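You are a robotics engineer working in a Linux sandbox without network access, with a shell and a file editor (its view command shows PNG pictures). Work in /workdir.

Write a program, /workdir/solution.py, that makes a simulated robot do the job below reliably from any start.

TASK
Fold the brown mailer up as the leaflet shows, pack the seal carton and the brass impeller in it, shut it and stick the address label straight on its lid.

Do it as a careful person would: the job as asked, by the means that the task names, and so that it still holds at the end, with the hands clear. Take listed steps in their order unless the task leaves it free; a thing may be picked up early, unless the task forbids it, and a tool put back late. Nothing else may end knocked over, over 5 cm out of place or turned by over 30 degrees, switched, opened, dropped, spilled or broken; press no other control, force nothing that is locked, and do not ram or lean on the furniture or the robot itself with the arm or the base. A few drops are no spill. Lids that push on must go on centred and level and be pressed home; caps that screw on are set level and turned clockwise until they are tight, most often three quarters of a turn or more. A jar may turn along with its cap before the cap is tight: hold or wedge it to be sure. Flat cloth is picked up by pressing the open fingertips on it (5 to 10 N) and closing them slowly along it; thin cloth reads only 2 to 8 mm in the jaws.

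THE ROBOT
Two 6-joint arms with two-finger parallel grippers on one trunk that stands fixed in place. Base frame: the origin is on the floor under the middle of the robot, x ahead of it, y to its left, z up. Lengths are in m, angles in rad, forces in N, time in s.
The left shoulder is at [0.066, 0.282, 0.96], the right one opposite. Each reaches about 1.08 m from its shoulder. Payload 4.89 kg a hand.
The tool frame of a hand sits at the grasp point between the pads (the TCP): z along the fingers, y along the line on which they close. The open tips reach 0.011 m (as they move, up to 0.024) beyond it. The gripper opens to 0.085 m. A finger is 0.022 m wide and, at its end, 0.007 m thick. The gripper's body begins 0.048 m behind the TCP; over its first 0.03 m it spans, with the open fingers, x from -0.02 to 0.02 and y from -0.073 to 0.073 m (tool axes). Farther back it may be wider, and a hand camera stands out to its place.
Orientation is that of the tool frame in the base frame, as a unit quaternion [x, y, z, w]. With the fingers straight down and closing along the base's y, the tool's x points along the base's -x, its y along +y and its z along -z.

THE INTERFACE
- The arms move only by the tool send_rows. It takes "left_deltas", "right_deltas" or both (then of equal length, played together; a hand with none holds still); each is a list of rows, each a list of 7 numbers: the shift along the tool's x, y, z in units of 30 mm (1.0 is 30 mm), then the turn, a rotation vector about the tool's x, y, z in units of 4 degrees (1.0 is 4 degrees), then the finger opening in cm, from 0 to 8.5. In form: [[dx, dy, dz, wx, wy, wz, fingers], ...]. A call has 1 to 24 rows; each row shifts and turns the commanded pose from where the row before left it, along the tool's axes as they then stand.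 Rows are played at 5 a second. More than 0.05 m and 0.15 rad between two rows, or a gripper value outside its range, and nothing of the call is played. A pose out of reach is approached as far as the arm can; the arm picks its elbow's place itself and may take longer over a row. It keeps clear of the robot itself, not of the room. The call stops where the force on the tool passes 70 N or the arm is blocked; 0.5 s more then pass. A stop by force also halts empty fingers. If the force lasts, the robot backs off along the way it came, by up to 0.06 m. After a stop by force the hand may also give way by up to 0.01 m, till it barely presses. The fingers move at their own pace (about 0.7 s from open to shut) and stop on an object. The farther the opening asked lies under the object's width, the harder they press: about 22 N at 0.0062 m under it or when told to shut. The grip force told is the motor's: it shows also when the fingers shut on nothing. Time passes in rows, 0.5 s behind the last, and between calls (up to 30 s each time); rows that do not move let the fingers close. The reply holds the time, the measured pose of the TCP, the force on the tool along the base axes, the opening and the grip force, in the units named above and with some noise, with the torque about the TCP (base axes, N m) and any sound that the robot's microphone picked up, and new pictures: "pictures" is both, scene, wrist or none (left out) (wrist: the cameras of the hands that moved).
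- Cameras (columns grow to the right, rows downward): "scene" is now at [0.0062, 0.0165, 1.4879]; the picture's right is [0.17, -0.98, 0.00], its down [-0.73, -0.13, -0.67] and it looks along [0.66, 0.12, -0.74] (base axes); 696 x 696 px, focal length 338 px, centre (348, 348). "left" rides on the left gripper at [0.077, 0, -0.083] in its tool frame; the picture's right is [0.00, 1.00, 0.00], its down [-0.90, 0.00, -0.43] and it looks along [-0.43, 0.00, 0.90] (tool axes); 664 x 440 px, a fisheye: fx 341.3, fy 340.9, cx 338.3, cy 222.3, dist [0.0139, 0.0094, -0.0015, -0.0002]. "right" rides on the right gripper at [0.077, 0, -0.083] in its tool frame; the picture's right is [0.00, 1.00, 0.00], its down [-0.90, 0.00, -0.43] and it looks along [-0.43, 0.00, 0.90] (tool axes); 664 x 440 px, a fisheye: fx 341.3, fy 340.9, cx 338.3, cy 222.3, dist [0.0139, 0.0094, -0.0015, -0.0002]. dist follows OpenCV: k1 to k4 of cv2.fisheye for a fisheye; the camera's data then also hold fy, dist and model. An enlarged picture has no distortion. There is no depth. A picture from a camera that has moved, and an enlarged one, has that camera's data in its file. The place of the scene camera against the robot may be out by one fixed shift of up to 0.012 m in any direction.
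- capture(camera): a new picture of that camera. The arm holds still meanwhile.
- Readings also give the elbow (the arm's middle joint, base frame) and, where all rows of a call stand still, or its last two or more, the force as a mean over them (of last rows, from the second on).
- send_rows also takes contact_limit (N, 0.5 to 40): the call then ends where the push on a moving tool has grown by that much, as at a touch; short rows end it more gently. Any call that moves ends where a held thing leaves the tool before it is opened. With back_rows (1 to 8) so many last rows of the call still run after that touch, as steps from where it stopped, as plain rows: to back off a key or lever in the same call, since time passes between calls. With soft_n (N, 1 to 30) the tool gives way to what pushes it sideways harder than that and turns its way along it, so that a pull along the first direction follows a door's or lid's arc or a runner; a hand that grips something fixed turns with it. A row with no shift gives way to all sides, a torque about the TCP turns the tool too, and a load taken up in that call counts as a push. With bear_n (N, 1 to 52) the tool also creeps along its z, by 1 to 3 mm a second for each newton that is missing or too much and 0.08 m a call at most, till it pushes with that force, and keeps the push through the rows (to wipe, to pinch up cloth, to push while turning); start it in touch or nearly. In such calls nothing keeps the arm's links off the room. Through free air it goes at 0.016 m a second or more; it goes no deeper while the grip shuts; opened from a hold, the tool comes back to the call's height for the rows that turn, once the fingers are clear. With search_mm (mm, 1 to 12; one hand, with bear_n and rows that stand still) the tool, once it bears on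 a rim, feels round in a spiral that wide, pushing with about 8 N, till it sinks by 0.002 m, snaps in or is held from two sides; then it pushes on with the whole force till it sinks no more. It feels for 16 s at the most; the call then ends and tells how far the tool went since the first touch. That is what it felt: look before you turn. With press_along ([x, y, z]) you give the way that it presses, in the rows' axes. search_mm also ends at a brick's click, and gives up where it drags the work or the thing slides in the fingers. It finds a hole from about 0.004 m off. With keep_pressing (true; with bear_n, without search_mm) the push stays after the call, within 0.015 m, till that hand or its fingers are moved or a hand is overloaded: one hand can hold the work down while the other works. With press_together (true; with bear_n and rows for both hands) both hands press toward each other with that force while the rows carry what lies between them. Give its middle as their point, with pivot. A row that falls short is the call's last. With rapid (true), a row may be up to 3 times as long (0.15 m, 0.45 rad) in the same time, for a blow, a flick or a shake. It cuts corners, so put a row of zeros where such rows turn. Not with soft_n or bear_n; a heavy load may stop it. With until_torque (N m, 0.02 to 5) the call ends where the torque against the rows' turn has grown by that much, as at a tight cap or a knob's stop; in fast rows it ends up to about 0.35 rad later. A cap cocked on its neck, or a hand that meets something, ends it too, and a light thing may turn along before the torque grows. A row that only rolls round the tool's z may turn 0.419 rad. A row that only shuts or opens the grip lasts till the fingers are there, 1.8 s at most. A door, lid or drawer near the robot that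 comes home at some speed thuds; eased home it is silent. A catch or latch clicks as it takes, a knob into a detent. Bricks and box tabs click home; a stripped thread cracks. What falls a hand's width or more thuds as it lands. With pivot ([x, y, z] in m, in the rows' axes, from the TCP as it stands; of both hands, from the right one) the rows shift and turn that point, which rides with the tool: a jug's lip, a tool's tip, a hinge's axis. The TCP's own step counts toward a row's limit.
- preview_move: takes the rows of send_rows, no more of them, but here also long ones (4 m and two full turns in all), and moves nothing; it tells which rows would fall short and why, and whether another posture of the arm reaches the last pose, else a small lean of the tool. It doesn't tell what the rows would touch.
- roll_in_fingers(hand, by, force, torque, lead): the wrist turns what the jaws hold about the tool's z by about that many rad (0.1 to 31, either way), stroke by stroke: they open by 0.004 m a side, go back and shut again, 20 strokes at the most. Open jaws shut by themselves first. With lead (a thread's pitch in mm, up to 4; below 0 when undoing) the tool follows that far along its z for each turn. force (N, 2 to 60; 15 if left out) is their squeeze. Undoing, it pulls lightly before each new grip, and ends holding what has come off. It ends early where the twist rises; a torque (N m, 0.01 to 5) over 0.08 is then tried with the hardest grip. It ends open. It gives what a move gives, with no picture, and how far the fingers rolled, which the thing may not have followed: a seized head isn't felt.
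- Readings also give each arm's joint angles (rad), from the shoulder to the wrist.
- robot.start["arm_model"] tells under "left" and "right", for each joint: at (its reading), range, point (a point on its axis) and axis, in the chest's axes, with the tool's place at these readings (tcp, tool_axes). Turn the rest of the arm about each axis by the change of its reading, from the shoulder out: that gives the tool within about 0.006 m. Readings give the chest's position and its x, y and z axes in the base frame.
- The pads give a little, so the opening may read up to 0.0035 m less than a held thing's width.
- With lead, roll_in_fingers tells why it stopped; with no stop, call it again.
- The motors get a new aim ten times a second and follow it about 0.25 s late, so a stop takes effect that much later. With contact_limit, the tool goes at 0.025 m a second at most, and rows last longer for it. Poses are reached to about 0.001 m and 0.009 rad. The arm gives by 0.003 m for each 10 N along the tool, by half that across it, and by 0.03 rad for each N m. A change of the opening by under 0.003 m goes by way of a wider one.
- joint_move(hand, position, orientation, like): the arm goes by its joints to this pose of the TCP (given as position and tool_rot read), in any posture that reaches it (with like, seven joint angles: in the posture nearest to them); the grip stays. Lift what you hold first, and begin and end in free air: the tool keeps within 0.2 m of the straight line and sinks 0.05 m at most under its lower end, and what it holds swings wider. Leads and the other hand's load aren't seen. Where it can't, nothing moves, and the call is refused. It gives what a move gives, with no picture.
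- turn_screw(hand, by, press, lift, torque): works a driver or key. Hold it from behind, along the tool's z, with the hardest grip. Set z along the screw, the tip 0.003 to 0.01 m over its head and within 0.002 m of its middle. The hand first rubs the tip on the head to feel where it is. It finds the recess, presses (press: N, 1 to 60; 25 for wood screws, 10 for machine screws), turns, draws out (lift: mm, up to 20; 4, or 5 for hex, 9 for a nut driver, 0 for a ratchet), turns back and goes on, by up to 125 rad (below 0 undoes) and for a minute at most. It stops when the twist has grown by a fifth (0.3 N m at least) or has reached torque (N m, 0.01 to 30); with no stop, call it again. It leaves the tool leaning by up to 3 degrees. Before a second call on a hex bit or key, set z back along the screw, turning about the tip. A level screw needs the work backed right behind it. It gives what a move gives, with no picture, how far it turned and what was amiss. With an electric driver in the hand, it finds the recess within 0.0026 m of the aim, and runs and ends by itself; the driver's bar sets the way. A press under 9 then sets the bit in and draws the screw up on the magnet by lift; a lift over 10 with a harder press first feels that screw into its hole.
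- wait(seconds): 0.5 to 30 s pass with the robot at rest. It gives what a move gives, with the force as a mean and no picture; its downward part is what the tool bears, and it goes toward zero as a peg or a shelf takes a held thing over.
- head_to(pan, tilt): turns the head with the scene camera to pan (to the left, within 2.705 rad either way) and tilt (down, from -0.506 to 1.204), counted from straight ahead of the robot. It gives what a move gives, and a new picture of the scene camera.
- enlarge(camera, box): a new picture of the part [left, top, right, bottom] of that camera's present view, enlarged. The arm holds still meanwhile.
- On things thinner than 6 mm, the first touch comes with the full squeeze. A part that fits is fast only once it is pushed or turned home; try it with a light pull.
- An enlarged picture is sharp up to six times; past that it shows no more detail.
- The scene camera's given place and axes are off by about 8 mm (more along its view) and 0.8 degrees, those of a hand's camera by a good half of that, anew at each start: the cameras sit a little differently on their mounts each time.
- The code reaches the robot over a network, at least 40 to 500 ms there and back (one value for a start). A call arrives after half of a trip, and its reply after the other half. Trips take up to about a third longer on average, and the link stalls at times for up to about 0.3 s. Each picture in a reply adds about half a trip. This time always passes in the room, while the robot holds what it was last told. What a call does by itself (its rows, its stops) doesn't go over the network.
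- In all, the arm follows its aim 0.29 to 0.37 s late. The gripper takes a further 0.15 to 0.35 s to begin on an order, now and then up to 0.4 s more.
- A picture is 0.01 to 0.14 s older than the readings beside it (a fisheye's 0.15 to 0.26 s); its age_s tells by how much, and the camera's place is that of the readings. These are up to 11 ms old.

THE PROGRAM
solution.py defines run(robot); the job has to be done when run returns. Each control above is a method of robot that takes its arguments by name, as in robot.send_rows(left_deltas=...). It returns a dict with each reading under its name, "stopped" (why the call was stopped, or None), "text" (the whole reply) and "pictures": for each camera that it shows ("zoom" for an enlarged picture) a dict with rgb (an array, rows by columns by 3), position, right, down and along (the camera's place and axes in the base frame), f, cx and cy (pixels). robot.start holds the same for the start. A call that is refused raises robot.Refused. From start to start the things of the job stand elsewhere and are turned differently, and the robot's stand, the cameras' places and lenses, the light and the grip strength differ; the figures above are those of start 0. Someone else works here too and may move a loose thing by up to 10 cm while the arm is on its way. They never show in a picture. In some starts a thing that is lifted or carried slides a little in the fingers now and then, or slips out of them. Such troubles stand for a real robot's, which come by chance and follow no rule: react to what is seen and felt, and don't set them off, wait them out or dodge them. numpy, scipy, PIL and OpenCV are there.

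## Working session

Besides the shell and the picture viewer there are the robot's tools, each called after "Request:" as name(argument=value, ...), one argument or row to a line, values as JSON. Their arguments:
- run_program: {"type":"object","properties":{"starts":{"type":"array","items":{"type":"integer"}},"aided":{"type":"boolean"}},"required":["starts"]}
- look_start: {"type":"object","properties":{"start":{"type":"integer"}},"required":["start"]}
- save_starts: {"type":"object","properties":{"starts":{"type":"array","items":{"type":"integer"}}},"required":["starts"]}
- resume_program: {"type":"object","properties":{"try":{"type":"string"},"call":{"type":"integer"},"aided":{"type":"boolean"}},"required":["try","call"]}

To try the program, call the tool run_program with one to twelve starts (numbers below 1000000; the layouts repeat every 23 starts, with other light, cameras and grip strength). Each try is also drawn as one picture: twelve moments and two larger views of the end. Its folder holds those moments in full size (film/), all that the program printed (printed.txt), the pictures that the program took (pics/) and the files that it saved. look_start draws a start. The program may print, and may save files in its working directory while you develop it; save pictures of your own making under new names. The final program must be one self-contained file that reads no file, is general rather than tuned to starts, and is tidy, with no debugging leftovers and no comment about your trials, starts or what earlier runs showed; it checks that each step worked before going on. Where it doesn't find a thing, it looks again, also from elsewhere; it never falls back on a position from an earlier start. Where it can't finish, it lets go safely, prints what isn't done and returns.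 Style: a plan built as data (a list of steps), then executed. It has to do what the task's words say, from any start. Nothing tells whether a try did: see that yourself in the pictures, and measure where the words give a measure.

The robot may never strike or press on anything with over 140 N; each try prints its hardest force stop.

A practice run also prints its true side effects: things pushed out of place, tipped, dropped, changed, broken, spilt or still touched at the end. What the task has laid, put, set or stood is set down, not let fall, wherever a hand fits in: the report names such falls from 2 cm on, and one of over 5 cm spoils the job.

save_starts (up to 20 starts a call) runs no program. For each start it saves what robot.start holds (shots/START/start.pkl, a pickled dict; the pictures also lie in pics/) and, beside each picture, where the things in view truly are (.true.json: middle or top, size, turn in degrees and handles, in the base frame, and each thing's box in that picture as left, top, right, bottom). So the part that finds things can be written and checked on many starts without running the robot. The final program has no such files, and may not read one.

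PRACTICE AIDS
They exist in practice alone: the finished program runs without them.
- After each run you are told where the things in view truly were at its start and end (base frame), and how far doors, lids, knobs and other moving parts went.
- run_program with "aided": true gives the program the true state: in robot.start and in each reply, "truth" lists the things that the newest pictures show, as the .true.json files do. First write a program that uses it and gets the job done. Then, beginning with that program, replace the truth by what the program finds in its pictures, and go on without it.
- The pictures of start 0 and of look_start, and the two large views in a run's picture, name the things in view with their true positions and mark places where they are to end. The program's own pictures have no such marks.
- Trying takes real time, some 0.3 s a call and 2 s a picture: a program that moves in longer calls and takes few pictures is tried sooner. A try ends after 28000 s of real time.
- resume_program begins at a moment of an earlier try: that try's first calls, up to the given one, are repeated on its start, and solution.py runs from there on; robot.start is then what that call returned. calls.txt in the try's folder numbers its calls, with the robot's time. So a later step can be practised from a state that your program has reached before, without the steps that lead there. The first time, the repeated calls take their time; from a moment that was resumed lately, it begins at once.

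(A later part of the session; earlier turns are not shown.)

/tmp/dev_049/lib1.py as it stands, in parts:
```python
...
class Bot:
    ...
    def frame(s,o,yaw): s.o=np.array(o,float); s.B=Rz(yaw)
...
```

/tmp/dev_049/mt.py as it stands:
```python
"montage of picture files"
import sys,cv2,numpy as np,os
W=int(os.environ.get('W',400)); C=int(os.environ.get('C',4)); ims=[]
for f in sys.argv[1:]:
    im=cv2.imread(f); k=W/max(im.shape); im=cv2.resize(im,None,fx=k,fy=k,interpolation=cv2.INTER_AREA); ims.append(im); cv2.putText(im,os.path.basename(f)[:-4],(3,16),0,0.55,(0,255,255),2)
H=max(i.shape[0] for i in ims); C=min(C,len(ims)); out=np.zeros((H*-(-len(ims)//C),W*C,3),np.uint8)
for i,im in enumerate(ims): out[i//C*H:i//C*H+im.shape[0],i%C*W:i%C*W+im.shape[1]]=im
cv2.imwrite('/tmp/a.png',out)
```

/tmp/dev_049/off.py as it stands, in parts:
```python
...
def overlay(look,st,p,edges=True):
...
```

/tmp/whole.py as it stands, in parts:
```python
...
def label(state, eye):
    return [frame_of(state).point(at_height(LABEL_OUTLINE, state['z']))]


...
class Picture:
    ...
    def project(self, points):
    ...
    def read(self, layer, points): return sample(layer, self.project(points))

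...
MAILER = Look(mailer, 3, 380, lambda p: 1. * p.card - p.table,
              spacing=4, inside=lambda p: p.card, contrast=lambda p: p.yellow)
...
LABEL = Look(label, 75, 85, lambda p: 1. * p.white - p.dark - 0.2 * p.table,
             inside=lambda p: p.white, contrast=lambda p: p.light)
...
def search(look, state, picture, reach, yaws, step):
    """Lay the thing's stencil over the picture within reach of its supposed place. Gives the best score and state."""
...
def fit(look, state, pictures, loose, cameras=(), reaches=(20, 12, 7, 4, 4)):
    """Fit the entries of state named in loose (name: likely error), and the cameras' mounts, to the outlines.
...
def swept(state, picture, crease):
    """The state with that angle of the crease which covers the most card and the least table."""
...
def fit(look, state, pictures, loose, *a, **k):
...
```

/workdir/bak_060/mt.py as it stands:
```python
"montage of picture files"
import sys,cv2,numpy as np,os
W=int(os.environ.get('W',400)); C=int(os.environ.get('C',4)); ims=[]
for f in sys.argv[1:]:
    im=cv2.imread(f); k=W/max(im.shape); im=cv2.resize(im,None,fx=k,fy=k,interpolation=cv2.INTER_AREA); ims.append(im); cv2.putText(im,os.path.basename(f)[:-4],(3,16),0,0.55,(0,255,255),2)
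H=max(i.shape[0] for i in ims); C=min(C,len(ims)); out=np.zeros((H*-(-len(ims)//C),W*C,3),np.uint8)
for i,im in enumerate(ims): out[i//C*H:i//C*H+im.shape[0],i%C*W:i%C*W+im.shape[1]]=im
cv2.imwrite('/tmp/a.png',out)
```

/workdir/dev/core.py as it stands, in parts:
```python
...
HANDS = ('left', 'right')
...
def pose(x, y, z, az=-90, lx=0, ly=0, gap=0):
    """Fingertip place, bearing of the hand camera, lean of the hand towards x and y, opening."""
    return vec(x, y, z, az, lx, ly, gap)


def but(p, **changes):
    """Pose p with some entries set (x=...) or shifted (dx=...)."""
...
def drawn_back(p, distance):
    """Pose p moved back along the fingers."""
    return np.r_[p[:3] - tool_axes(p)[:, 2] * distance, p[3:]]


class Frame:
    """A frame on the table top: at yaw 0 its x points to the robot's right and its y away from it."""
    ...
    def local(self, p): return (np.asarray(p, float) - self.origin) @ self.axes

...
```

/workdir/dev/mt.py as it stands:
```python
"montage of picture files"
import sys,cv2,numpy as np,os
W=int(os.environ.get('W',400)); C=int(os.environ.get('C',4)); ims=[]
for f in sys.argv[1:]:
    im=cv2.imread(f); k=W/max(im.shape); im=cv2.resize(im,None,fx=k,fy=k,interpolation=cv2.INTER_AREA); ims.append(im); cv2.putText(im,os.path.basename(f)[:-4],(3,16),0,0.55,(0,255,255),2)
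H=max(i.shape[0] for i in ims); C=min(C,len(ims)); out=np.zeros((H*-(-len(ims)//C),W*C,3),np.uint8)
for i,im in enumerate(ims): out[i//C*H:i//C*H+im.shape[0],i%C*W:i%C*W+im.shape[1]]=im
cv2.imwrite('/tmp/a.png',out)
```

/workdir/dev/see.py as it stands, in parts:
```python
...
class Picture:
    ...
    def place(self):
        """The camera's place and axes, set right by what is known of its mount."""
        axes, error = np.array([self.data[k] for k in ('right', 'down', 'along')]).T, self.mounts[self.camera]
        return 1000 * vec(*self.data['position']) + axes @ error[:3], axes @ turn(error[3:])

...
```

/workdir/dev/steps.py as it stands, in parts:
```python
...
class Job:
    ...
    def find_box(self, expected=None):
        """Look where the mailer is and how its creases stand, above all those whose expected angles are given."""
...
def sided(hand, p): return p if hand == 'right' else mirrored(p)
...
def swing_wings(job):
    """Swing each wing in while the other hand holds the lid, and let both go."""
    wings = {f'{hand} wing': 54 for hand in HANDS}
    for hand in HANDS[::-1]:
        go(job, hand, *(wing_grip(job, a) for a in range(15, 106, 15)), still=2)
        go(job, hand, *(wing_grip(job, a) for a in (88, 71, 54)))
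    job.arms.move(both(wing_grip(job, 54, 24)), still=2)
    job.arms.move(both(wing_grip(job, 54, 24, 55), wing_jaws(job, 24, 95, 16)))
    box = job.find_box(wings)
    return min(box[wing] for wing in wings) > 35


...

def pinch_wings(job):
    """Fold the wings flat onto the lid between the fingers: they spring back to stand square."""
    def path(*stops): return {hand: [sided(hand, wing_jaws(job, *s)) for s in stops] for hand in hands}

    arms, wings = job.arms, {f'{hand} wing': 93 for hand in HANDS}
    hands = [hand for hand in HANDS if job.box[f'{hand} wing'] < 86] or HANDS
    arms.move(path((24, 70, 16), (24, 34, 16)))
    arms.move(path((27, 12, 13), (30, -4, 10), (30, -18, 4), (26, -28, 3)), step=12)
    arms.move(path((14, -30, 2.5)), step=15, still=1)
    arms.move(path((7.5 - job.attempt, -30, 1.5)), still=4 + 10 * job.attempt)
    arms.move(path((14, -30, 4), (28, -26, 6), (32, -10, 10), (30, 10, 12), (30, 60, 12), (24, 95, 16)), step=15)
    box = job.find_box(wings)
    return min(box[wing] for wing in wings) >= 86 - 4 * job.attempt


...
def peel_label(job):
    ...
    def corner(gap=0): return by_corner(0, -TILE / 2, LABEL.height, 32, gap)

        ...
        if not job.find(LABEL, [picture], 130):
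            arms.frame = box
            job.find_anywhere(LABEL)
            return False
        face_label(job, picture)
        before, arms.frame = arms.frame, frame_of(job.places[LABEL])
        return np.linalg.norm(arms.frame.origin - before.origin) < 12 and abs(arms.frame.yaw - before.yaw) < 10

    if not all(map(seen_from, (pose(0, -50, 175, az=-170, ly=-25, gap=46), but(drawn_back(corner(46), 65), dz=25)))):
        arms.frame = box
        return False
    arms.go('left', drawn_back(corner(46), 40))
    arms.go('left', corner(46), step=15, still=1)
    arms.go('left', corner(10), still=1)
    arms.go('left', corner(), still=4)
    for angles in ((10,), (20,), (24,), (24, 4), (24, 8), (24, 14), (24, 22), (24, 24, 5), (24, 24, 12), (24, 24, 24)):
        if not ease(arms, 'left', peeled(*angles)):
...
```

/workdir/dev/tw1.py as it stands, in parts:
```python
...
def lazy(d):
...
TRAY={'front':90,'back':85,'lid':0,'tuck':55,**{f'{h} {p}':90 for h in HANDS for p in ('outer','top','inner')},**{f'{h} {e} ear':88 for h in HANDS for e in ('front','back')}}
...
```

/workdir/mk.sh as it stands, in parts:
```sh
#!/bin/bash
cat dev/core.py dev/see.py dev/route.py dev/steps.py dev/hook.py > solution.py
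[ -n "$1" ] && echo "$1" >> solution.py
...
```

```bash
cd /workdir && for d in runs/05[1258]_start* runs/060_start*; do f=$d/log.txt; [ -f $f ] || continue; grep -B40 'peel_label' $f | grep 'label fit' | tail -2 | tr '\n' ' ' | grep -E 'q0.(8|9[0-7])' | sed "s|^|$(basename $d) |"; done | cut -c1-260
cat > dev/tw5.py <<'EOF'
exec(open('/workdir/dev/tw1.py').read().split("if __name__")[0])
ims=[]
for run,st,x,y in (('061',58,890,386),('061',56,748,493),('061',21,815,382)):
    get,names,q=lazy(f'runs/{run}_start{st}'); a,b=[n for n in names if 'left' in n and int(n[:3])>100][:2]
    loose={'x':8,'y':8,'yaw':8}; s={'x':x,'y':y,'yaw':0,'z':75}
    s=search(LABEL,s,get(a),130,np.arange(-45,45,10),3)[1]; q1,s1=fit(LABEL,s,[get(a)],loose,reaches=(10,6,4,4))
    q3,s3=fit(LABEL,s1,[get(b)],loose,reaches=(10,6,4,4))
    qz,sz=fit(LABEL,s1,[get(a),get(b)],{**loose,'z':2},reaches=(10,6,4,4))
    print(st,q3,'both+z',round(qz,2),{k:round(float(v),1) for k,v in sz.items()})
    c=get(b).project(label(s3,None)[0]).mean(0).astype(int); p=get(b)
    for im in (overlay(LABEL,s3,p), np.dstack([p.white*255]*3).astype(np.uint8)):
        ims.append(cv2.resize(im[c[1]-100:c[1]+100,c[0]-70:c[0]+70],None,fx=3,fy=3,interpolation=cv2.INTER_NEAREST))
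cv2.imwrite('/tmp/a.png',np.vstack([np.hstack(ims[0::2]),np.hstack(ims[1::2])]))
EOF
python3 dev/tw5.py
```

```text
051_start10     label fit q0.99 [750.1 493.5 -10.7] ([0.748, 0.493, 0.815], -100.0, 0, [0.814, 0.816])     label fit q0.87 [751.7 492.8 -10.7] ([0.748, 0.493, 0.815], -100.0, 0, [0.814, 0.816]) 
052_start35     label fit q1.00 [890.4 386.4  -3.6] ([0.89, 0.386, 0.815], -94.0, 0, [0.814, 0.816])     label fit q0.87 [892.1 386.   -3.8] ([0.89, 0.386, 0.815], -94.0, 0, [0.814, 0.816]) 
055_start41     label fit q0.99 [963.6 305.7 -16.6] ([0.962, 0.306, 0.815], -106.0, 0, [0.814, 0.816])     label fit q0.87 [965.4 305.1 -16.7] ([0.962, 0.306, 0.815], -106.0, 0, [0.814, 0.816]) 
058_start30     label fit q0.99 [809.9 375.  -20.5] ([0.809, 0.376, 0.815], -110.0, 0, [0.814, 0.816])     label fit q0.87 [811.6 374.  -20.7] ([0.809, 0.376, 0.815], -110.0, 0, [0.814, 0.816]) 
060_start30     label fit q0.99 [809.9 374.8 -20.6] ([0.809, 0.376, 0.815], -110.0, 0, [0.814, 0.816])     label fit q0.91 [811.6 373.7 -20.8] ([0.809, 0.376, 0.815], -110.0, 0, [0.814, 0.816]) 
060_start50     label fit q0.99 [766.6 418.9 -20.3] ([0.765, 0.419, 0.815], -110.0, 0, [0.814, 0.816])     label fit q0.97 [768.2 417.6 -20.3] ([0.765, 0.419, 0.815], -110.0, 0, [0.814, 0.816]) 
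58 0.8323699421965318 both+z 0.98 {'x': 890.4, 'y': 385.3, 'yaw': -3.8, 'z': 76.3}
56 0.906832298136646 both+z 0.97 {'x': 750.0, 'y': 492.5, 'yaw': -10.5, 'z': 76.0}
21 0.9523809523809523 both+z 0.98 {'x': 815.6, 'y': 383.3, 'yaw': -19.3, 'z': 76.4}
```

View /tmp/a.png

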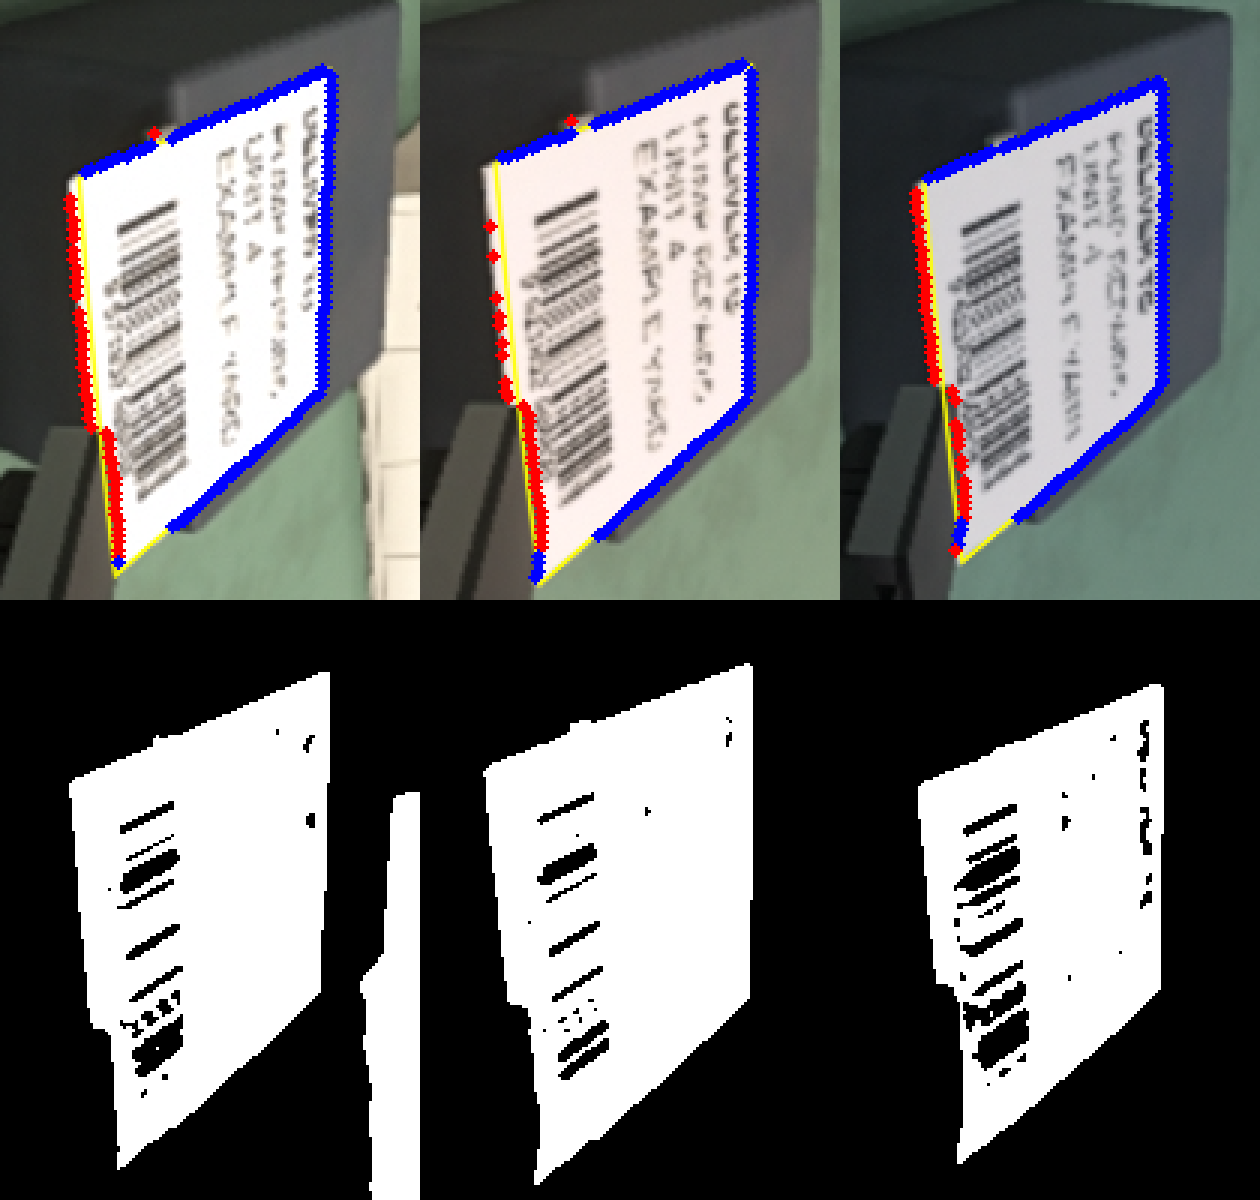

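```bash
cd /workdir && python3 - <<'EOF'
import glob,re,collections
Q=collections.defaultdict(list)
for f in glob.glob('runs/05[1258]_start*/log.txt')+glob.glob('runs/060_start*/log.txt'):
    cur=[]
    for l in open(f):
        m=re.match(r'\s+fit c\d+ q([\d.]+)',l)
        if m: cur.append(float(m[1]))
        m=re.match(r'\d+ (\w+): (\w+)',l)
        if m:
            Q[m[1]]+=[(q,f.split('/')[1]) for q in cur]; cur=[]
for k,v in Q.items():
    if v: v.sort(); print(f'{k:16s} n={len(v):3d} median {v[len(v)//2][0]:.2f} lowest',' '.join(f'{q}({r[1:3]}/{r[9:]})' for q,r in v[:6]))
EOF
cat > dev/tw6.py <<'EOF'
exec(open('/workdir/dev/tw1.py').read().split("if __name__")[0])
get,names,q=lazy('runs/061_start57')
st={**TRAY,'x':680,'y':65,'yaw':-1,'tuck':0}
st=search(MAILER,st,get('227'),40,range(-6,7,2),3)[1]
q,st=fit(MAILER,st,[get('227')],{'x':8,'y':8,'yaw':4,'back':4,'lid':4}); print(q,st['x'],st['y'],st['yaw'])
for n in ('244','246'):
    p=get(n); s=swept({**st,'tuck':60},p,'tuck'); sw=s['tuck']
    q,s=fit(MAILER,s,[p],{'x':8,'y':8,'yaw':4,'back':4,'lid':4,'tuck':15})
    print(n,sw,round(q,2),{k:round(float(s[k]),1) for k in ('x','y','yaw','back','lid','tuck')}); st=s
    cv2.imwrite(f'/tmp/w{n}.png',overlay(MAILER,s,p))
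EOF
python3 dev/tw6.py; W=600 C=2 python3 dev/mt.py /tmp/w244.png /tmp/w246.png
```

```text
survey           n= 45 median 0.98 lowest 0.76(52/38) 0.91(52/36) 0.92(52/26) 0.93(52/27) 0.93(52/38) 0.94(51/10)
slide_blank      n=123 median 0.99 lowest 0.07(52/36) 0.08(52/36) 0.13(52/36) 0.96(51/10) 0.97(52/26) 0.97(52/36)
raise_back       n= 88 median 0.99 lowest 0.95(52/24) 0.95(55/42) 0.96(52/25) 0.96(52/28) 0.96(58/46) 0.97(51/19)
raise_front      n= 44 median 0.99 lowest 0.97(52/24) 0.97(52/25) 0.97(52/28) 0.97(55/42) 0.97(60/52) 0.98(52/23)
hold_front       n=132 median 0.99 lowest 0.94(58/37) 0.94(60/37) 0.95(52/34) 0.95(55/37) 0.95(55/39) 0.95(60/40)
fold_ears        n= 88 median 1.00 lowest 0.98(55/41) 0.98(55/42) 0.98(58/48) 0.99(51/10) 0.99(51/19) 0.99(52/27)
right_back_wall  n= 44 median 1.00 lowest 0.98(58/46) 0.99(51/19) 0.99(52/27) 0.99(55/41) 0.99(58/49) 0.99(60/37)
roll_side        n= 88 median 0.94 lowest 0.89(52/26) 0.89(58/23) 0.9(51/18) 0.9(51/19) 0.9(51/7) 0.9(51/8)
push_inland      n= 44 median 0.93 lowest 0.87(55/39) 0.88(55/33) 0.89(51/10) 0.89(52/28) 0.89(58/47) 0.91(51/8)
seat_wall        n= 48 median 0.95 lowest 0.88(55/39) 0.88(55/39) 0.9(55/33) 0.9(55/33) 0.9(58/47) 0.92(58/47)
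pack             n=188 median 0.94 lowest 0.87(55/39) 0.88(51/10) 0.88(52/28) 0.88(55/33) 0.88(55/39) 0.88(55/39)
fold_tuck        n= 44 median 0.91 lowest 0.8(58/46) 0.86(51/8) 0.86(58/47) 0.87(51/10) 0.87(51/14) 0.87(52/34)
swing_wings      n= 44 median 0.91 lowest 0.85(51/14) 0.85(52/38) 0.86(51/8) 0.86(52/28) 0.87(51/19) 0.87(55/31)
pinch_wings      n= 45 median 0.88 lowest 0.73(52/26) 0.75(52/28) 0.79(52/23) 0.81(52/27) 0.81(52/38) 0.84(52/24)
shut_lid         n=118 median 0.91 lowest 0.57(58/47) 0.59(58/46) 0.59(58/48) 0.6(58/37) 0.6(58/46) 0.6(58/46)
lay_label        n= 38 median 0.92 lowest 0.83(52/28) 0.86(51/19) 0.87(51/14) 0.87(52/24) 0.87(52/38) 0.88(51/10)
press_label      n= 76 median 0.93 lowest 0.82(51/10) 0.84(52/28) 0.84(55/33) 0.85(51/16) 0.85(51/19) 0.85(55/33)
shove            n= 16 median 0.95 lowest 0.91(58/47) 0.92(60/52) 0.93(58/40) 0.94(58/46) 0.94(58/49) 0.94(60/40)
0.9688715953307393 677.1031588129588 64.68362375486775 0.017519423162622942
244 55.0 0.96 {'x': 677.2, 'y': 63.0, 'yaw': 0.6, 'back': 85.0, 'lid': -0.6, 'tuck': 58.7}
246 55.0 0.82 {'x': 677.2, 'y': 63.1, 'yaw': 0.5, 'back': 85.2, 'lid': -1.7, 'tuck': 65.4}
```

View /tmp/a.png

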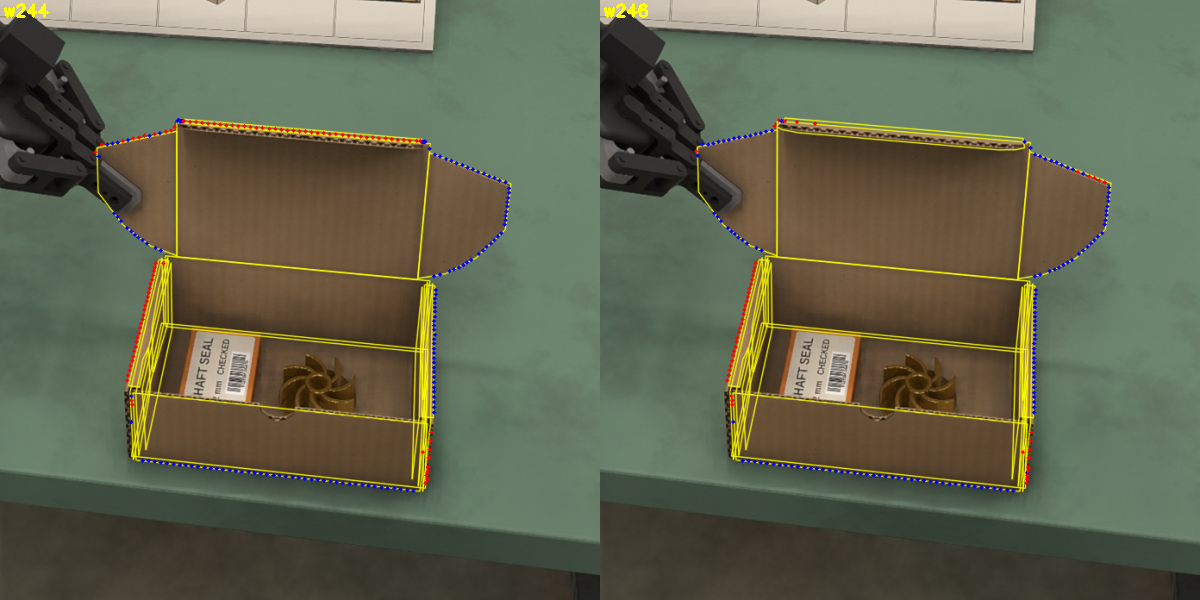

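```bash
cd /workdir && python3 - <<'EOF'
p='dev/steps.py'; s=open(p).read()
old='''def pinch_wings(job):
'''
new='''def wing_lack(job, hand):
    """By how much a wing is seen to fall short of square. Once edge-on to the camera, it has no outline of its own."""
    x, y = sided(hand, pose(*job.arms.frame.local(job.eyes.scene.place()[0])))[:2]
    edge_on = np.degrees(np.arctan2(62 - y, x - 81.8))
    return min(86, edge_on - 6) - job.box[f'{hand} wing']


def pinch_wings(job):
'''
assert s.count(old)==1; s=s.replace(old,new)
old='''    arms, wings = job.arms, {f'{hand} wing': 93 for hand in HANDS}
    hands = [hand for hand in HANDS if job.box[f'{hand} wing'] < 86] or HANDS
'''
new='''    arms, hands = job.arms, [hand for hand in HANDS if wing_lack(job, hand) > 0] or HANDS
'''
assert s.count(old)==1; s=s.replace(old,new)
old='''    box = job.find_box(wings)
    return min(box[wing] for wing in wings) >= 86 - 4 * job.attempt
'''
new='''    job.find_box({f'{hand} wing': 93 for hand in HANDS})
    return max(wing_lack(job, hand) for hand in HANDS) <= 4 * job.attempt
'''
assert s.count(old)==1; s=s.replace(old,new)
old='''(pose(0, -50, 175, az=-170, ly=-25, gap=46), but(drawn_back(corner(46), 65), dz=25))'''
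new='''(pose(0, -50, 175, az=-170, ly=-25, gap=66), but(drawn_back(corner(66), 65), dz=25))'''
assert s.count(old)==1; s=s.replace(old,new)
open(p,'w').write(s)
EOF
cat dev/core.py dev/see.py dev/route.py dev/steps.py > solution.py && awk 'length>120{print FILENAME": "FNR}' solution.py; python3 - <<'EOF'
import sys,types,numpy as np
sys.path.insert(0,'/workdir'); import solution as S
for y,yaw,l,r in ((146.2,-3.1,89,80.5),(0,0,90,90),(0,0,90,80),(-49,0,90,90),(146,-3,53,51)):
    j=types.SimpleNamespace(box={'left wing':l,'right wing':r},arms=types.SimpleNamespace(frame=S.Frame(682,y,yaw)),eyes=types.SimpleNamespace(scene=types.SimpleNamespace(place=lambda:(np.array([6,16,1488.]),None))))
    print(y,l,r,[round(float(S.wing_lack(j,h)),1) for h in S.HANDS])
EOF
rm -rf __pycache__; diff bak_060/solution_final_061.py solution.py
```

```text
146.2 89 80.5 [-3.0, -3.1]
0 90 90 [-4.0, -4.0]
0 90 80 [-4.0, 6.0]
-49 90 90 [-4.7, -4.0]
146 53 51 [33.0, 26.5]
1236a1237,1243
> def wing_lack(job, hand):
>     """By how much a wing is seen to fall short of square. Once edge-on to the camera, it has no outline of its own."""
>     x, y = sided(hand, pose(*job.arms.frame.local(job.eyes.scene.place()[0])))[:2]
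>     edge_on = np.degrees(np.arctan2(62 - y, x - 81.8))
>     return min(86, edge_on - 6) - job.box[f'{hand} wing']
> 
> 
1241,1242c1248
<     arms, wings = job.arms, {f'{hand} wing': 93 for hand in HANDS}
<     hands = [hand for hand in HANDS if job.box[f'{hand} wing'] < 86] or HANDS
---
>     arms, hands = job.arms, [hand for hand in HANDS if wing_lack(job, hand) > 0] or HANDS
1248,1249c1254,1255
<     box = job.find_box(wings)
<     return min(box[wing] for wing in wings) >= 86 - 4 * job.attempt
---
>     job.find_box({f'{hand} wing': 93 for hand in HANDS})
>     return max(wing_lack(job, hand) for hand in HANDS) <= 4 * job.attempt
1352c1358
<     if not all(map(seen_from, (pose(0, -50, 175, az=-170, ly=-25, gap=46), but(drawn_back(corner(46), 65), dz=25)))):
---
>     if not all(map(seen_from, (pose(0, -50, 175, az=-170, ly=-25, gap=66), but(drawn_back(corner(66), 65), dz=25)))):
```

Request:
run_program(
  starts=[45,61,64,65,69,71,73,76,79,81],
  aided=false,
)

```text
start 45: the program ran to its end; ended at 563 s after 275 calls; force stops 0; side effects: none; picture: runs/062_start45/film.png
truly, at the start (base frame, m): brown mailer middle [0.749, 0.118, 0.741], turned -118.0 degrees; seal carton middle [0.674, -0.168, 0.749], turned -136.0 degrees; brown mailer inside top [0.753, 0.116, 0.743], turned -118.0 degrees; brass impeller middle [0.905, -0.1, 0.749], turned 23.0 degrees; address label middle [0.927, 0.456, 0.815], turned -53.0 degrees; brown mailer right inner wall middle [0.659, -0.054, 0.741], turned to 0.0 degrees (shut 90.0, open 0.0); brown mailer right wall top middle [0.675, -0.024, 0.741], turned to 0.0 degrees (shut 90.0, open 0.0); brown mailer right outer wall middle [0.691, 0.007, 0.741], turned to -0.0 degrees (shut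 90.0, open 0.0); brown mailer right front ear middle [0.619, 0.056, 0.741], turned to -0.0 degrees (shut 90.0, open 0.0); brown mailer left front ear middle [0.726, 0.26, 0.741], turned to -0.0 degrees (shut 90.0, open 0.0); brown mailer right back ear middle [0.772, -0.024, 0.741], turned to 0.0 degrees (shut 90.0, open 0.0); brown mailer left inner wall middle [0.84, 0.289, 0.741], turned to 0.0 degrees (shut 90.0, open 0.0); brown mailer left wall top middle [0.824, 0.259, 0.741], turned to 0.0 degrees (shut 90.0, open 0.0); label feeder middle [0.955, 0.477, 0.777], turned -53.0 degrees; brown mailer left outer wall middle [0.808, 0.228, 0.741], turned to -0.0 degrees (shut 90.0, open 0.0); brown mailer front wall middle [0.672, 0.159, 0.741], turned to 0.0 degrees (shut 90.0, open 0.0)
truly, at the end (base frame, m): brown mailer middle [0.698, 0.148, 0.741], turned -89.0 degrees; address label middle [0.701, 0.13, 0.804], turned -88.0 degrees; brown mailer left wall top middle [0.696, 0.238, 0.804], turned to 91.1 degrees (shut 90.0, open 0.0); brown mailer right wall top middle [0.7, 0.058, 0.805], turned to 90.0 degrees (shut 90.0, open 0.0); brown mailer right front ear middle [0.668, 0.057, 0.772], turned to 89.5 degrees (shut 90.0, open 0.0); brown mailer left outer wall middle [0.696, 0.242, 0.773], turned to 89.6 degrees (shut 90.0, open 0.0); brown mailer right outer wall middle [0.7, 0.055, 0.773], turned to 89.6 degrees (shut 90.0, open 0.0); brown mailer left inner wall middle [0.697, 0.234, 0.773], turned to 88.2 degrees (shut 90.0, open 0.0); brown mailer left lid wing middle [0.698, 0.229, 0.779], turned to 93.4 degrees (shut 90.0, open 0.0); brown mailer right inner wall middle [0.7, 0.062, 0.774], turned to 89.4 degrees (shut 90.0, open 0.0); brown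 mailer right lid wing middle [0.701, 0.067, 0.779], turned to 91.4 degrees (shut 90.0, open 0.0); brown mailer lid middle [0.699, 0.148, 0.802], turned to 91.5 degrees (shut 90.0, open 0.0); brown mailer front wall middle [0.641, 0.147, 0.773], turned to 89.0 degrees (shut 90.0, open 0.0); brown mailer tuck flap middle [0.645, 0.147, 0.772], turned to 88.0 degrees (shut 90.0, open 0.0); scrap tray middle [0.73, -0.42, 0.755], turned -90.0 degrees; brown mailer back wall middle [0.754, 0.149, 0.773], turned to 90.9 degrees (shut 90.0, open 0.0)
truly, parts that move: brown mailer right inner wall turns from 90 (shut) to 0 (open) degrees: 0 at the start, 0 to 117.7 on the way, 89.4 at the end; brown mailer right wall top turns from 90 (shut) to 0 (open) degrees: 0 at the start, 0 to 91.3 on the way, 90 at the end; brown mailer right outer wall turns from 90 (shut) to 0 (open) degrees: -0 at the start, -0 to 90.4 on the way, 89.6 at the end; brown mailer right front ear turns from 90 (shut) to 0 (open) degrees: -0 at the start, -1.4 to 156.2 on the way, 89.5 at the end; brown mailer left front ear turns from 90 (shut) to 0 (open) degrees: -0 at the start, -1.4 to 157.2 on the way, 89.5 at the end; brown mailer right back ear turns from 90 (shut) to 0 (open) degrees: 0 at the start, -17.7 to 150.1 on the way, 89.5 at the end; brown mailer left inner wall turns from 90 (shut) to 0 (open) degrees: 0 at the start, 0 to 109 on the way, 88.2 at the end; brown mailer left wall top turns from 90 (shut) to 0 (open) degrees: 0 at the start, 0 to 92.2 on the way, 91.1 at the end
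The mailer is folded, packed, shut and labelled.

start 61: the program ran to its end; ended at 654 s after 278 calls; force stops 0; side effects: none; picture: runs/062_start61/film.png
truly, at the start (base frame, m): brown mailer middle [0.867, -0.031, 0.741], turned 124.0 degrees; seal carton middle [0.655, -0.312, 0.749], turned 140.0 degrees; brown mailer inside top [0.864, -0.034, 0.743], turned 124.0 degrees; brass impeller middle [0.823, -0.3, 0.749], turned -78.0 degrees; address label middle [0.881, 0.378, 0.815], turned -108.0 degrees; brown mailer tuck flap middle [0.653, -0.175, 0.741], turned to -0.0 degrees (shut 90.0, open 0.0); scrap tray middle [0.73, -0.52, 0.755], turned -90.0 degrees; brown mailer left lid wing middle [0.781, -0.216, 0.741], turned to 0.0 degrees (shut 90.0, open 0.0); brown mailer lid middle [0.722, -0.129, 0.741], turned to -0.0 degrees (shut 90.0, open 0.0); brown mailer right inner wall middle [0.759, 0.13, 0.741], turned to 0.0 degrees (shut 90.0, open 0.0); brown mailer right lid wing middle [0.663, -0.042, 0.741], turned to 0.0 degrees (shut 90.0, open 0.0); brown mailer right wall top middle [0.778, 0.101, 0.741], turned to 0.0 degrees (shut 90.0, open 0.0); brown mailer right outer wall middle [0.797, 0.072, 0.741], turned to -0.0 degrees (shut 90.0, open 0.0); brown mailer left back ear middle [0.859, -0.175, 0.741], turned to 0.0 degrees (shut 90.0, open 0.0); brown mailer right back ear middle [0.731, 0.016, 0.741], turned to 0.0 degrees (shut 90.0, open 0.0); brown mailer back wall middle [0.794, -0.081, 0.741], turned to -0.0 degrees (shut 90.0, open 0.0)
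truly, at the end (base frame, m): brown mailer middle [0.697, 0.055, 0.741], turned -89.0 degrees; address label middle [0.7, 0.036, 0.804], turned -89.0 degrees; brown mailer left wall top middle [0.696, 0.145, 0.804], turned to 91.9 degrees (shut 90.0, open 0.0); brown mailer right wall top middle [0.698, -0.035, 0.804], turned to 90.7 degrees (shut 90.0, open 0.0); brown mailer left outer wall middle [0.696, 0.149, 0.773], turned to 89.6 degrees (shut 90.0, open 0.0); brown mailer right outer wall middle [0.698, -0.038, 0.773], turned to 89.6 degrees (shut 90.0, open 0.0); brown mailer left inner wall middle [0.696, 0.142, 0.773], turned to 87.5 degrees (shut 90.0, open 0.0); brown mailer left lid wing middle [0.698, 0.134, 0.779], turned to 97.4 degrees (shut 90.0, open 0.0); brown mailer right inner wall middle [0.698, -0.031, 0.773], turned to 88.7 degrees (shut 90.0, open 0.0); brown mailer right lid wing middle [0.7, -0.025, 0.779], turned to 93.5 degrees (shut 90.0, open 0.0); brown mailer lid middle [0.698, 0.055, 0.802], turned to 91.8 degrees (shut 90.0, open 0.0); label feeder middle [0.915, 0.367, 0.777], turned -108.0 degrees; brown mailer front wall middle [0.64, 0.054, 0.773], turned to 89.0 degrees (shut 90.0, open 0.0); brown mailer tuck flap middle [0.644, 0.054, 0.772], turned to 87.7 degrees (shut 90.0, open 0.0); scrap tray middle [0.73, -0.52, 0.755], turned -90.0 degrees; brown mailer back wall middle [0.753, 0.056, 0.773], turned to 90.6 degrees (shut 90.0, open 0.0)
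truly, parts that move: brown mailer tuck flap turns from 90 (shut) to 0 (open) degrees: -0 at the start, -0.4 to 115.7 on the way, 87.7 at the end; brown mailer left lid wing turns from 90 (shut) to 0 (open) degrees: 0 at the start, -0.3 to 172 on the way, 97.4 at the end; brown mailer lid turns from 90 (shut) to 0 (open) degrees: -0 at the start, -1.8 to 91.8 on the way, 91.8 at the end; brown mailer right inner wall turns from 90 (shut) to 0 (open) degrees: 0 at the start, 0 to 123.4 on the way, 88.7 at the end; brown mailer right lid wing turns from 90 (shut) to 0 (open) degrees: 0 at the start, 0 to 167.8 on the way, 93.5 at the end; brown mailer right wall top turns from 90 (shut) to 0 (open) degrees: 0 at the start, 0 to 92.2 on the way, 90.7 at the end; brown mailer right outer wall turns from 90 (shut) to 0 (open) degrees: -0 at the start, -0 to 90.4 on the way, 89.6 at the end; brown mailer left back ear turns from 90 (shut) to 0 (open) degrees: 0 at the start, -16.5 to 152.1 on the way, 89.5 at the end
The mailer is folded, packed, shut and labelled.

start 64: the program ran to its end; ended at 578 s after 289 calls; force stops 0; side effects: none; picture: runs/062_start64/film.png
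truly, at the start (base frame, m): brown mailer middle [0.758, 0.025, 0.741], turned -73.0 degrees; seal carton middle [0.719, -0.257, 0.749], turned 97.0 degrees; brown mailer inside top [0.761, 0.026, 0.743], turned -73.0 degrees; brass impeller middle [0.966, -0.206, 0.749], turned 147.0 degrees; address label middle [0.962, 0.306, 0.815], turned -106.0 degrees; brown mailer left front ear middle [0.642, 0.11, 0.741], turned to -0.0 degrees (shut 90.0, open 0.0); brown mailer left inner wall middle [0.702, 0.211, 0.741], turned to 0.0 degrees (shut 90.0, open 0.0); brown mailer left wall top middle [0.712, 0.178, 0.741], turned to 0.0 degrees (shut 90.0, open 0.0); brown mailer left outer wall middle [0.722, 0.145, 0.741], turned to -0.0 degrees (shut 90.0, open 0.0); brown mailer right front ear middle [0.708, -0.11, 0.741], turned to -0.0 degrees (shut 90.0, open 0.0); brown mailer left back ear middle [0.808, 0.16, 0.741], turned to 0.0 degrees (shut 90.0, open 0.0); brown mailer front wall middle [0.674, 0.0, 0.741], turned to 0.0 degrees (shut 90.0, open 0.0); brown mailer right inner wall middle [0.813, -0.161, 0.741], turned to 0.0 degrees (shut 90.0, open 0.0); brown mailer right wall top middle [0.804, -0.128, 0.741], turned to 0.0 degrees (shut 90.0, open 0.0); brown mailer right outer wall middle [0.794, -0.095, 0.741], turned to -0.0 degrees (shut 90.0, open 0.0); brown mailer back wall middle [0.842, 0.05, 0.741], turned to -0.0 degrees (shut 90.0, open 0.0)
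truly, at the end (base frame, m): brown mailer middle [0.733, 0.015, 0.741], turned -88.0 degrees; address label middle [0.734, -0.003, 0.804], turned -88.0 degrees; brown mailer right wall top middle [0.736, -0.075, 0.805], turned to 90.3 degrees (shut 90.0, open 0.0); brown mailer left wall top middle [0.73, 0.105, 0.804], turned to 91.3 degrees (shut 90.0, open 0.0); brown mailer right outer wall middle [0.736, -0.079, 0.773], turned to 89.6 degrees (shut 90.0, open 0.0); brown mailer left outer wall middle [0.73, 0.108, 0.773], turned to 89.6 degrees (shut 90.0, open 0.0); brown mailer right inner wall middle [0.736, -0.071, 0.773], turned to 89.1 degrees (shut 90.0, open 0.0); brown mailer left inner wall middle [0.73, 0.101, 0.773], turned to 88.0 degrees (shut 90.0, open 0.0); brown mailer right lid wing middle [0.738, -0.065, 0.779], turned to 95.4 degrees (shut 90.0, open 0.0); brown mailer left lid wing middle [0.733, 0.095, 0.779], turned to 94.6 degrees (shut 90.0, open 0.0); scrap tray middle [0.78, -0.52, 0.755], turned -90.0 degrees; brown mailer lid middle [0.735, 0.015, 0.802], turned to 92.7 degrees (shut 90.0, open 0.0); brown mailer front wall middle [0.676, 0.013, 0.773], turned to 89.0 degrees (shut 90.0, open 0.0); brown mailer tuck flap middle [0.68, 0.013, 0.772], turned to 86.8 degrees (shut 90.0, open 0.0); brown mailer back wall middle [0.79, 0.017, 0.773], turned to 89.8 degrees (shut 90.0, open 0.0); label feeder middle [0.996, 0.296, 0.777], turned -106.0 degrees
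truly, parts that move: brown mailer left front ear turns from 90 (shut) to 0 (open) degrees: -0 at the start, -0.1 to 159.8 on the way, 89.5 at the end; brown mailer left inner wall turns from 90 (shut) to 0 (open) degrees: 0 at the start, 0 to 101.5 on the way, 88 at the end; brown mailer left wall top turns from 90 (shut) to 0 (open) degrees: 0 at the start, 0 to 92.2 on the way, 91.3 at the end; brown mailer left outer wall turns from 90 (shut) to 0 (open) degrees: -0 at the start, -0 to 90.4 on the way, 89.6 at the end; brown mailer right front ear turns from 90 (shut) to 0 (open) degrees: -0 at the start, -0.1 to 156.4 on the way, 89.5 at the end; brown mailer left back ear turns from 90 (shut) to 0 (open) degrees: 0 at the start, -17.5 to 150.8 on the way, 89.5 at the end; brown mailer front wall turns from 90 (shut) to 0 (open) degrees: 0 at the start, -1.1 to 134.2 on the way, 89 at the end; brown mailer right inner wall turns from 90 (shut) to 0 (open) degrees: 0 at the start, 0 to 122.5 on the way, 89.1 at the end
The mailer is folded, packed, shut and labelled.

start 65: the program ran to its end; ended at 570 s after 272 calls; force stops 0; side effects: none; picture: runs/062_start65/film.png
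truly, at the start (base frame, m): brown mailer middle [0.742, 0.029, 0.741], turned -86.0 degrees; seal carton middle [0.746, -0.303, 0.749], turned 97.0 degrees; brown mailer inside top [0.745, 0.029, 0.743], turned -86.0 degrees; brass impeller middle [0.874, -0.303, 0.749], turned 55.0 degrees; address label middle [0.848, 0.279, 0.815], turned -60.0 degrees; brown mailer left inner wall middle [0.729, 0.223, 0.741], turned to 0.0 degrees (shut 90.0, open 0.0); brown mailer left wall top middle [0.731, 0.188, 0.741], turned to 0.0 degrees (shut 90.0, open 0.0); scrap tray middle [0.73, -0.52, 0.755], turned -90.0 degrees; brown mailer left front ear middle [0.648, 0.138, 0.741], turned to -0.0 degrees (shut 90.0, open 0.0); brown mailer left outer wall middle [0.734, 0.154, 0.741], turned to -0.0 degrees (shut 90.0, open 0.0); brown mailer right inner wall middle [0.754, -0.165, 0.741], turned to 0.0 degrees (shut 90.0, open 0.0); label feeder middle [0.879, 0.297, 0.777], turned -60.0 degrees; brown mailer right wall top middle [0.752, -0.131, 0.741], turned to 0.0 degrees (shut 90.0, open 0.0); brown mailer right front ear middle [0.662, -0.091, 0.741], turned to -0.0 degrees (shut 90.0, open 0.0); brown mailer left back ear middle [0.821, 0.149, 0.741], turned to 0.0 degrees (shut 90.0, open 0.0); brown mailer right outer wall middle [0.749, -0.096, 0.741], turned to -0.0 degrees (shut 90.0, open 0.0)
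truly, at the end (base frame, m): brown mailer middle [0.69, -0.051, 0.741], turned -87.0 degrees; address label middle [0.694, -0.068, 0.804], turned -87.0 degrees; brown mailer right wall top middle [0.694, -0.141, 0.804], turned to 90.5 degrees (shut 90.0, open 0.0); brown mailer left wall top middle [0.685, 0.039, 0.804], turned to 91.9 degrees (shut 90.0, open 0.0); brown mailer right outer wall middle [0.694, -0.144, 0.773], turned to 89.6 degrees (shut 90.0, open 0.0); brown mailer left outer wall middle [0.685, 0.042, 0.773], turned to 89.6 degrees (shut 90.0, open 0.0); brown mailer right inner wall middle [0.694, -0.137, 0.773], turned to 88.9 degrees (shut 90.0, open 0.0); brown mailer right lid wing middle [0.696, -0.131, 0.779], turned to 94.4 degrees (shut 90.0, open 0.0); brown mailer left inner wall middle [0.685, 0.035, 0.773], turned to 87.5 degrees (shut 90.0, open 0.0); brown mailer left lid wing middle [0.688, 0.029, 0.779], turned to 94.0 degrees (shut 90.0, open 0.0); scrap tray middle [0.73, -0.52, 0.755], turned -90.0 degrees; brown mailer lid middle [0.691, -0.051, 0.802], turned to 92.3 degrees (shut 90.0, open 0.0); label feeder middle [0.881, 0.297, 0.777], turned -58.0 degrees; brown mailer front wall middle [0.633, -0.054, 0.773], turned to 89.0 degrees (shut 90.0, open 0.0); brown mailer tuck flap middle [0.636, -0.054, 0.772], turned to 87.1 degrees (shut 90.0, open 0.0); brown mailer back wall middle [0.746, -0.048, 0.773], turned to 90.1 degrees (shut 90.0, open 0.0)
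truly, parts that move: brown mailer left inner wall turns from 90 (shut) to 0 (open) degrees: 0 at the start, 0 to 109 on the way, 87.5 at the end; brown mailer left wall top turns from 90 (shut) to 0 (open) degrees: 0 at the start, 0 to 92.8 on the way, 91.9 at the end; brown mailer left front ear turns from 90 (shut) to 0 (open) degrees: -0 at the start, -1.2 to 163.1 on the way, 89.5 at the end; brown mailer left outer wall turns from 90 (shut) to 0 (open) degrees: -0 at the start, -0 to 90.5 on the way, 89.6 at the end; brown mailer right inner wall turns from 90 (shut) to 0 (open) degrees: 0 at the start, 0 to 114.4 on the way, 88.9 at the end; brown mailer right wall top turns from 90 (shut) to 0 (open) degrees: 0 at the start, 0 to 92 on the way, 90.5 at the end; brown mailer right front ear turns from 90 (shut) to 0 (open) degrees: -0 at the start, -1.2 to 160.4 on the way, 89.5 at the end; brown mailer left back ear turns from 90 (shut) to 0 (open) degrees: 0 at the start, -18.2 to 146.3 on the way, 89.5 at the end
The mailer is folded, packed, shut and labelled.

start 69: the program ran to its end; ended at 637 s after 288 calls; force stops 0; side effects: none; picture: runs/062_start69/film.png
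truly, at the start (base frame, m): brown mailer middle [0.724, 0.101, 0.741], turned -103.0 degrees; seal carton middle [0.834, -0.19, 0.749], turned -50.0 degrees; brown mailer inside top [0.728, 0.1, 0.743], turned -103.0 degrees; brass impeller middle [0.728, -0.191, 0.749], turned 21.0 degrees; address label middle [0.857, 0.378, 0.815], turned -76.0 degrees; scrap tray middle [0.73, -0.47, 0.755], turned -90.0 degrees; brown mailer left front ear middle [0.666, 0.233, 0.741], turned to -0.0 degrees (shut 90.0, open 0.0); brown mailer right inner wall middle [0.679, -0.088, 0.741], turned to 0.0 degrees (shut 90.0, open 0.0); brown mailer front wall middle [0.639, 0.122, 0.741], turned to 0.0 degrees (shut 90.0, open 0.0); brown mailer right wall top middle [0.687, -0.054, 0.741], turned to 0.0 degrees (shut 90.0, open 0.0); rusty disc middle [0.91, -0.53, 0.746], turned -90.0 degrees; brown mailer left wall top middle [0.761, 0.257, 0.741], turned to 0.0 degrees (shut 90.0, open 0.0); brown mailer left outer wall middle [0.753, 0.223, 0.741], turned to -0.0 degrees (shut 90.0, open 0.0); brown mailer left inner wall middle [0.769, 0.29, 0.741], turned to 0.0 degrees (shut 90.0, open 0.0); brown mailer right back ear middle [0.782, -0.031, 0.741], turned to 0.0 degrees (shut 90.0, open 0.0); brown mailer right outer wall middle [0.695, -0.02, 0.741], turned to -0.0 degrees (shut 90.0, open 0.0)
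truly, at the end (base frame, m): brown mailer middle [0.693, 0.04, 0.741], turned -89.0 degrees; address label middle [0.695, 0.022, 0.804], turned -89.0 degrees; brown mailer right wall top middle [0.695, -0.05, 0.805], turned to 90.3 degrees (shut 90.0, open 0.0); brown mailer left wall top middle [0.691, 0.13, 0.804], turned to 91.2 degrees (shut 90.0, open 0.0); brown mailer right outer wall middle [0.695, -0.054, 0.773], turned to 89.6 degrees (shut 90.0, open 0.0); brown mailer left outer wall middle [0.691, 0.133, 0.773], turned to 89.6 degrees (shut 90.0, open 0.0); brown mailer right inner wall middle [0.695, -0.047, 0.773], turned to 89.1 degrees (shut 90.0, open 0.0); brown mailer right lid wing middle [0.696, -0.04, 0.779], turned to 94.5 degrees (shut 90.0, open 0.0); brown mailer left inner wall middle [0.691, 0.126, 0.773], turned to 88.1 degrees (shut 90.0, open 0.0); brown mailer left lid wing middle [0.693, 0.121, 0.779], turned to 91.6 degrees (shut 90.0, open 0.0); scrap tray middle [0.73, -0.47, 0.755], turned -90.0 degrees; label feeder middle [0.891, 0.387, 0.777], turned -76.0 degrees; brown mailer lid middle [0.694, 0.04, 0.802], turned to 91.6 degrees (shut 90.0, open 0.0); brown mailer front wall middle [0.636, 0.039, 0.773], turned to 89.0 degrees (shut 90.0, open 0.0); brown mailer tuck flap middle [0.639, 0.039, 0.772], turned to 87.9 degrees (shut 90.0, open 0.0); brown mailer back wall middle [0.749, 0.041, 0.773], turned to 90.8 degrees (shut 90.0, open 0.0)
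truly, parts that move: brown mailer left front ear turns from 90 (shut) to 0 (open) degrees: -0 at the start, -1 to 157 on the way, 89.5 at the end; brown mailer right inner wall turns from 90 (shut) to 0 (open) degrees: 0 at the start, 0 to 117.2 on the way, 89.1 at the end; brown mailer front wall turns from 90 (shut) to 0 (open) degrees: 0 at the start, -1.1 to 134.7 on the way, 89 at the end; brown mailer right wall top turns from 90 (shut) to 0 (open) degrees: 0 at the start, 0 to 91.6 on the way, 90.3 at the end; brown mailer left wall top turns from 90 (shut) to 0 (open) degrees: 0 at the start, 0 to 92.3 on the way, 91.2 at the end; brown mailer left outer wall turns from 90 (shut) to 0 (open) degrees: -0 at the start, -0 to 90.4 on the way, 89.6 at the end; brown mailer left inner wall turns from 90 (shut) to 0 (open) degrees: 0 at the start, 0 to 103.6 on the way, 88.1 at the end; brown mailer right back ear turns from 90 (shut) to 0 (open) degrees: 0 at the start, -18.1 to 150.1 on the way, 89.5 at the end
The mailer is folded, packed, shut and labelled.

start 71: the program ran to its end; ended at 584 s after 294 calls; force stops 0; side effects: none; picture: runs/062_start71/film.png
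truly, at the start (base frame, m): brown mailer middle [0.758, 0.015, 0.741], turned -73.0 degrees; seal carton middle [0.905, -0.262, 0.749], turned -24.0 degrees; brown mailer inside top [0.762, 0.016, 0.743], turned -73.0 degrees; brass impeller middle [0.919, -0.128, 0.749], turned 53.0 degrees; address label middle [0.889, 0.284, 0.815], turned -63.0 degrees; brown mailer right front ear middle [0.708, -0.12, 0.741], turned to -0.0 degrees (shut 90.0, open 0.0); brown mailer left inner wall middle [0.703, 0.201, 0.741], turned to 0.0 degrees (shut 90.0, open 0.0); brown mailer front wall middle [0.674, -0.011, 0.741], turned to 0.0 degrees (shut 90.0, open 0.0); brown mailer left front ear middle [0.642, 0.1, 0.741], turned to -0.0 degrees (shut 90.0, open 0.0); brown mailer left wall top middle [0.712, 0.168, 0.741], turned to 0.0 degrees (shut 90.0, open 0.0); brown mailer left outer wall middle [0.722, 0.134, 0.741], turned to -0.0 degrees (shut 90.0, open 0.0); brown mailer right outer wall middle [0.794, -0.105, 0.741], turned to -0.0 degrees (shut 90.0, open 0.0); brown mailer right wall top middle [0.804, -0.139, 0.741], turned to 0.0 degrees (shut 90.0, open 0.0); brown mailer right inner wall middle [0.814, -0.171, 0.741], turned to 0.0 degrees (shut 90.0, open 0.0); brown mailer left back ear middle [0.808, 0.15, 0.741], turned to 0.0 degrees (shut 90.0, open 0.0)
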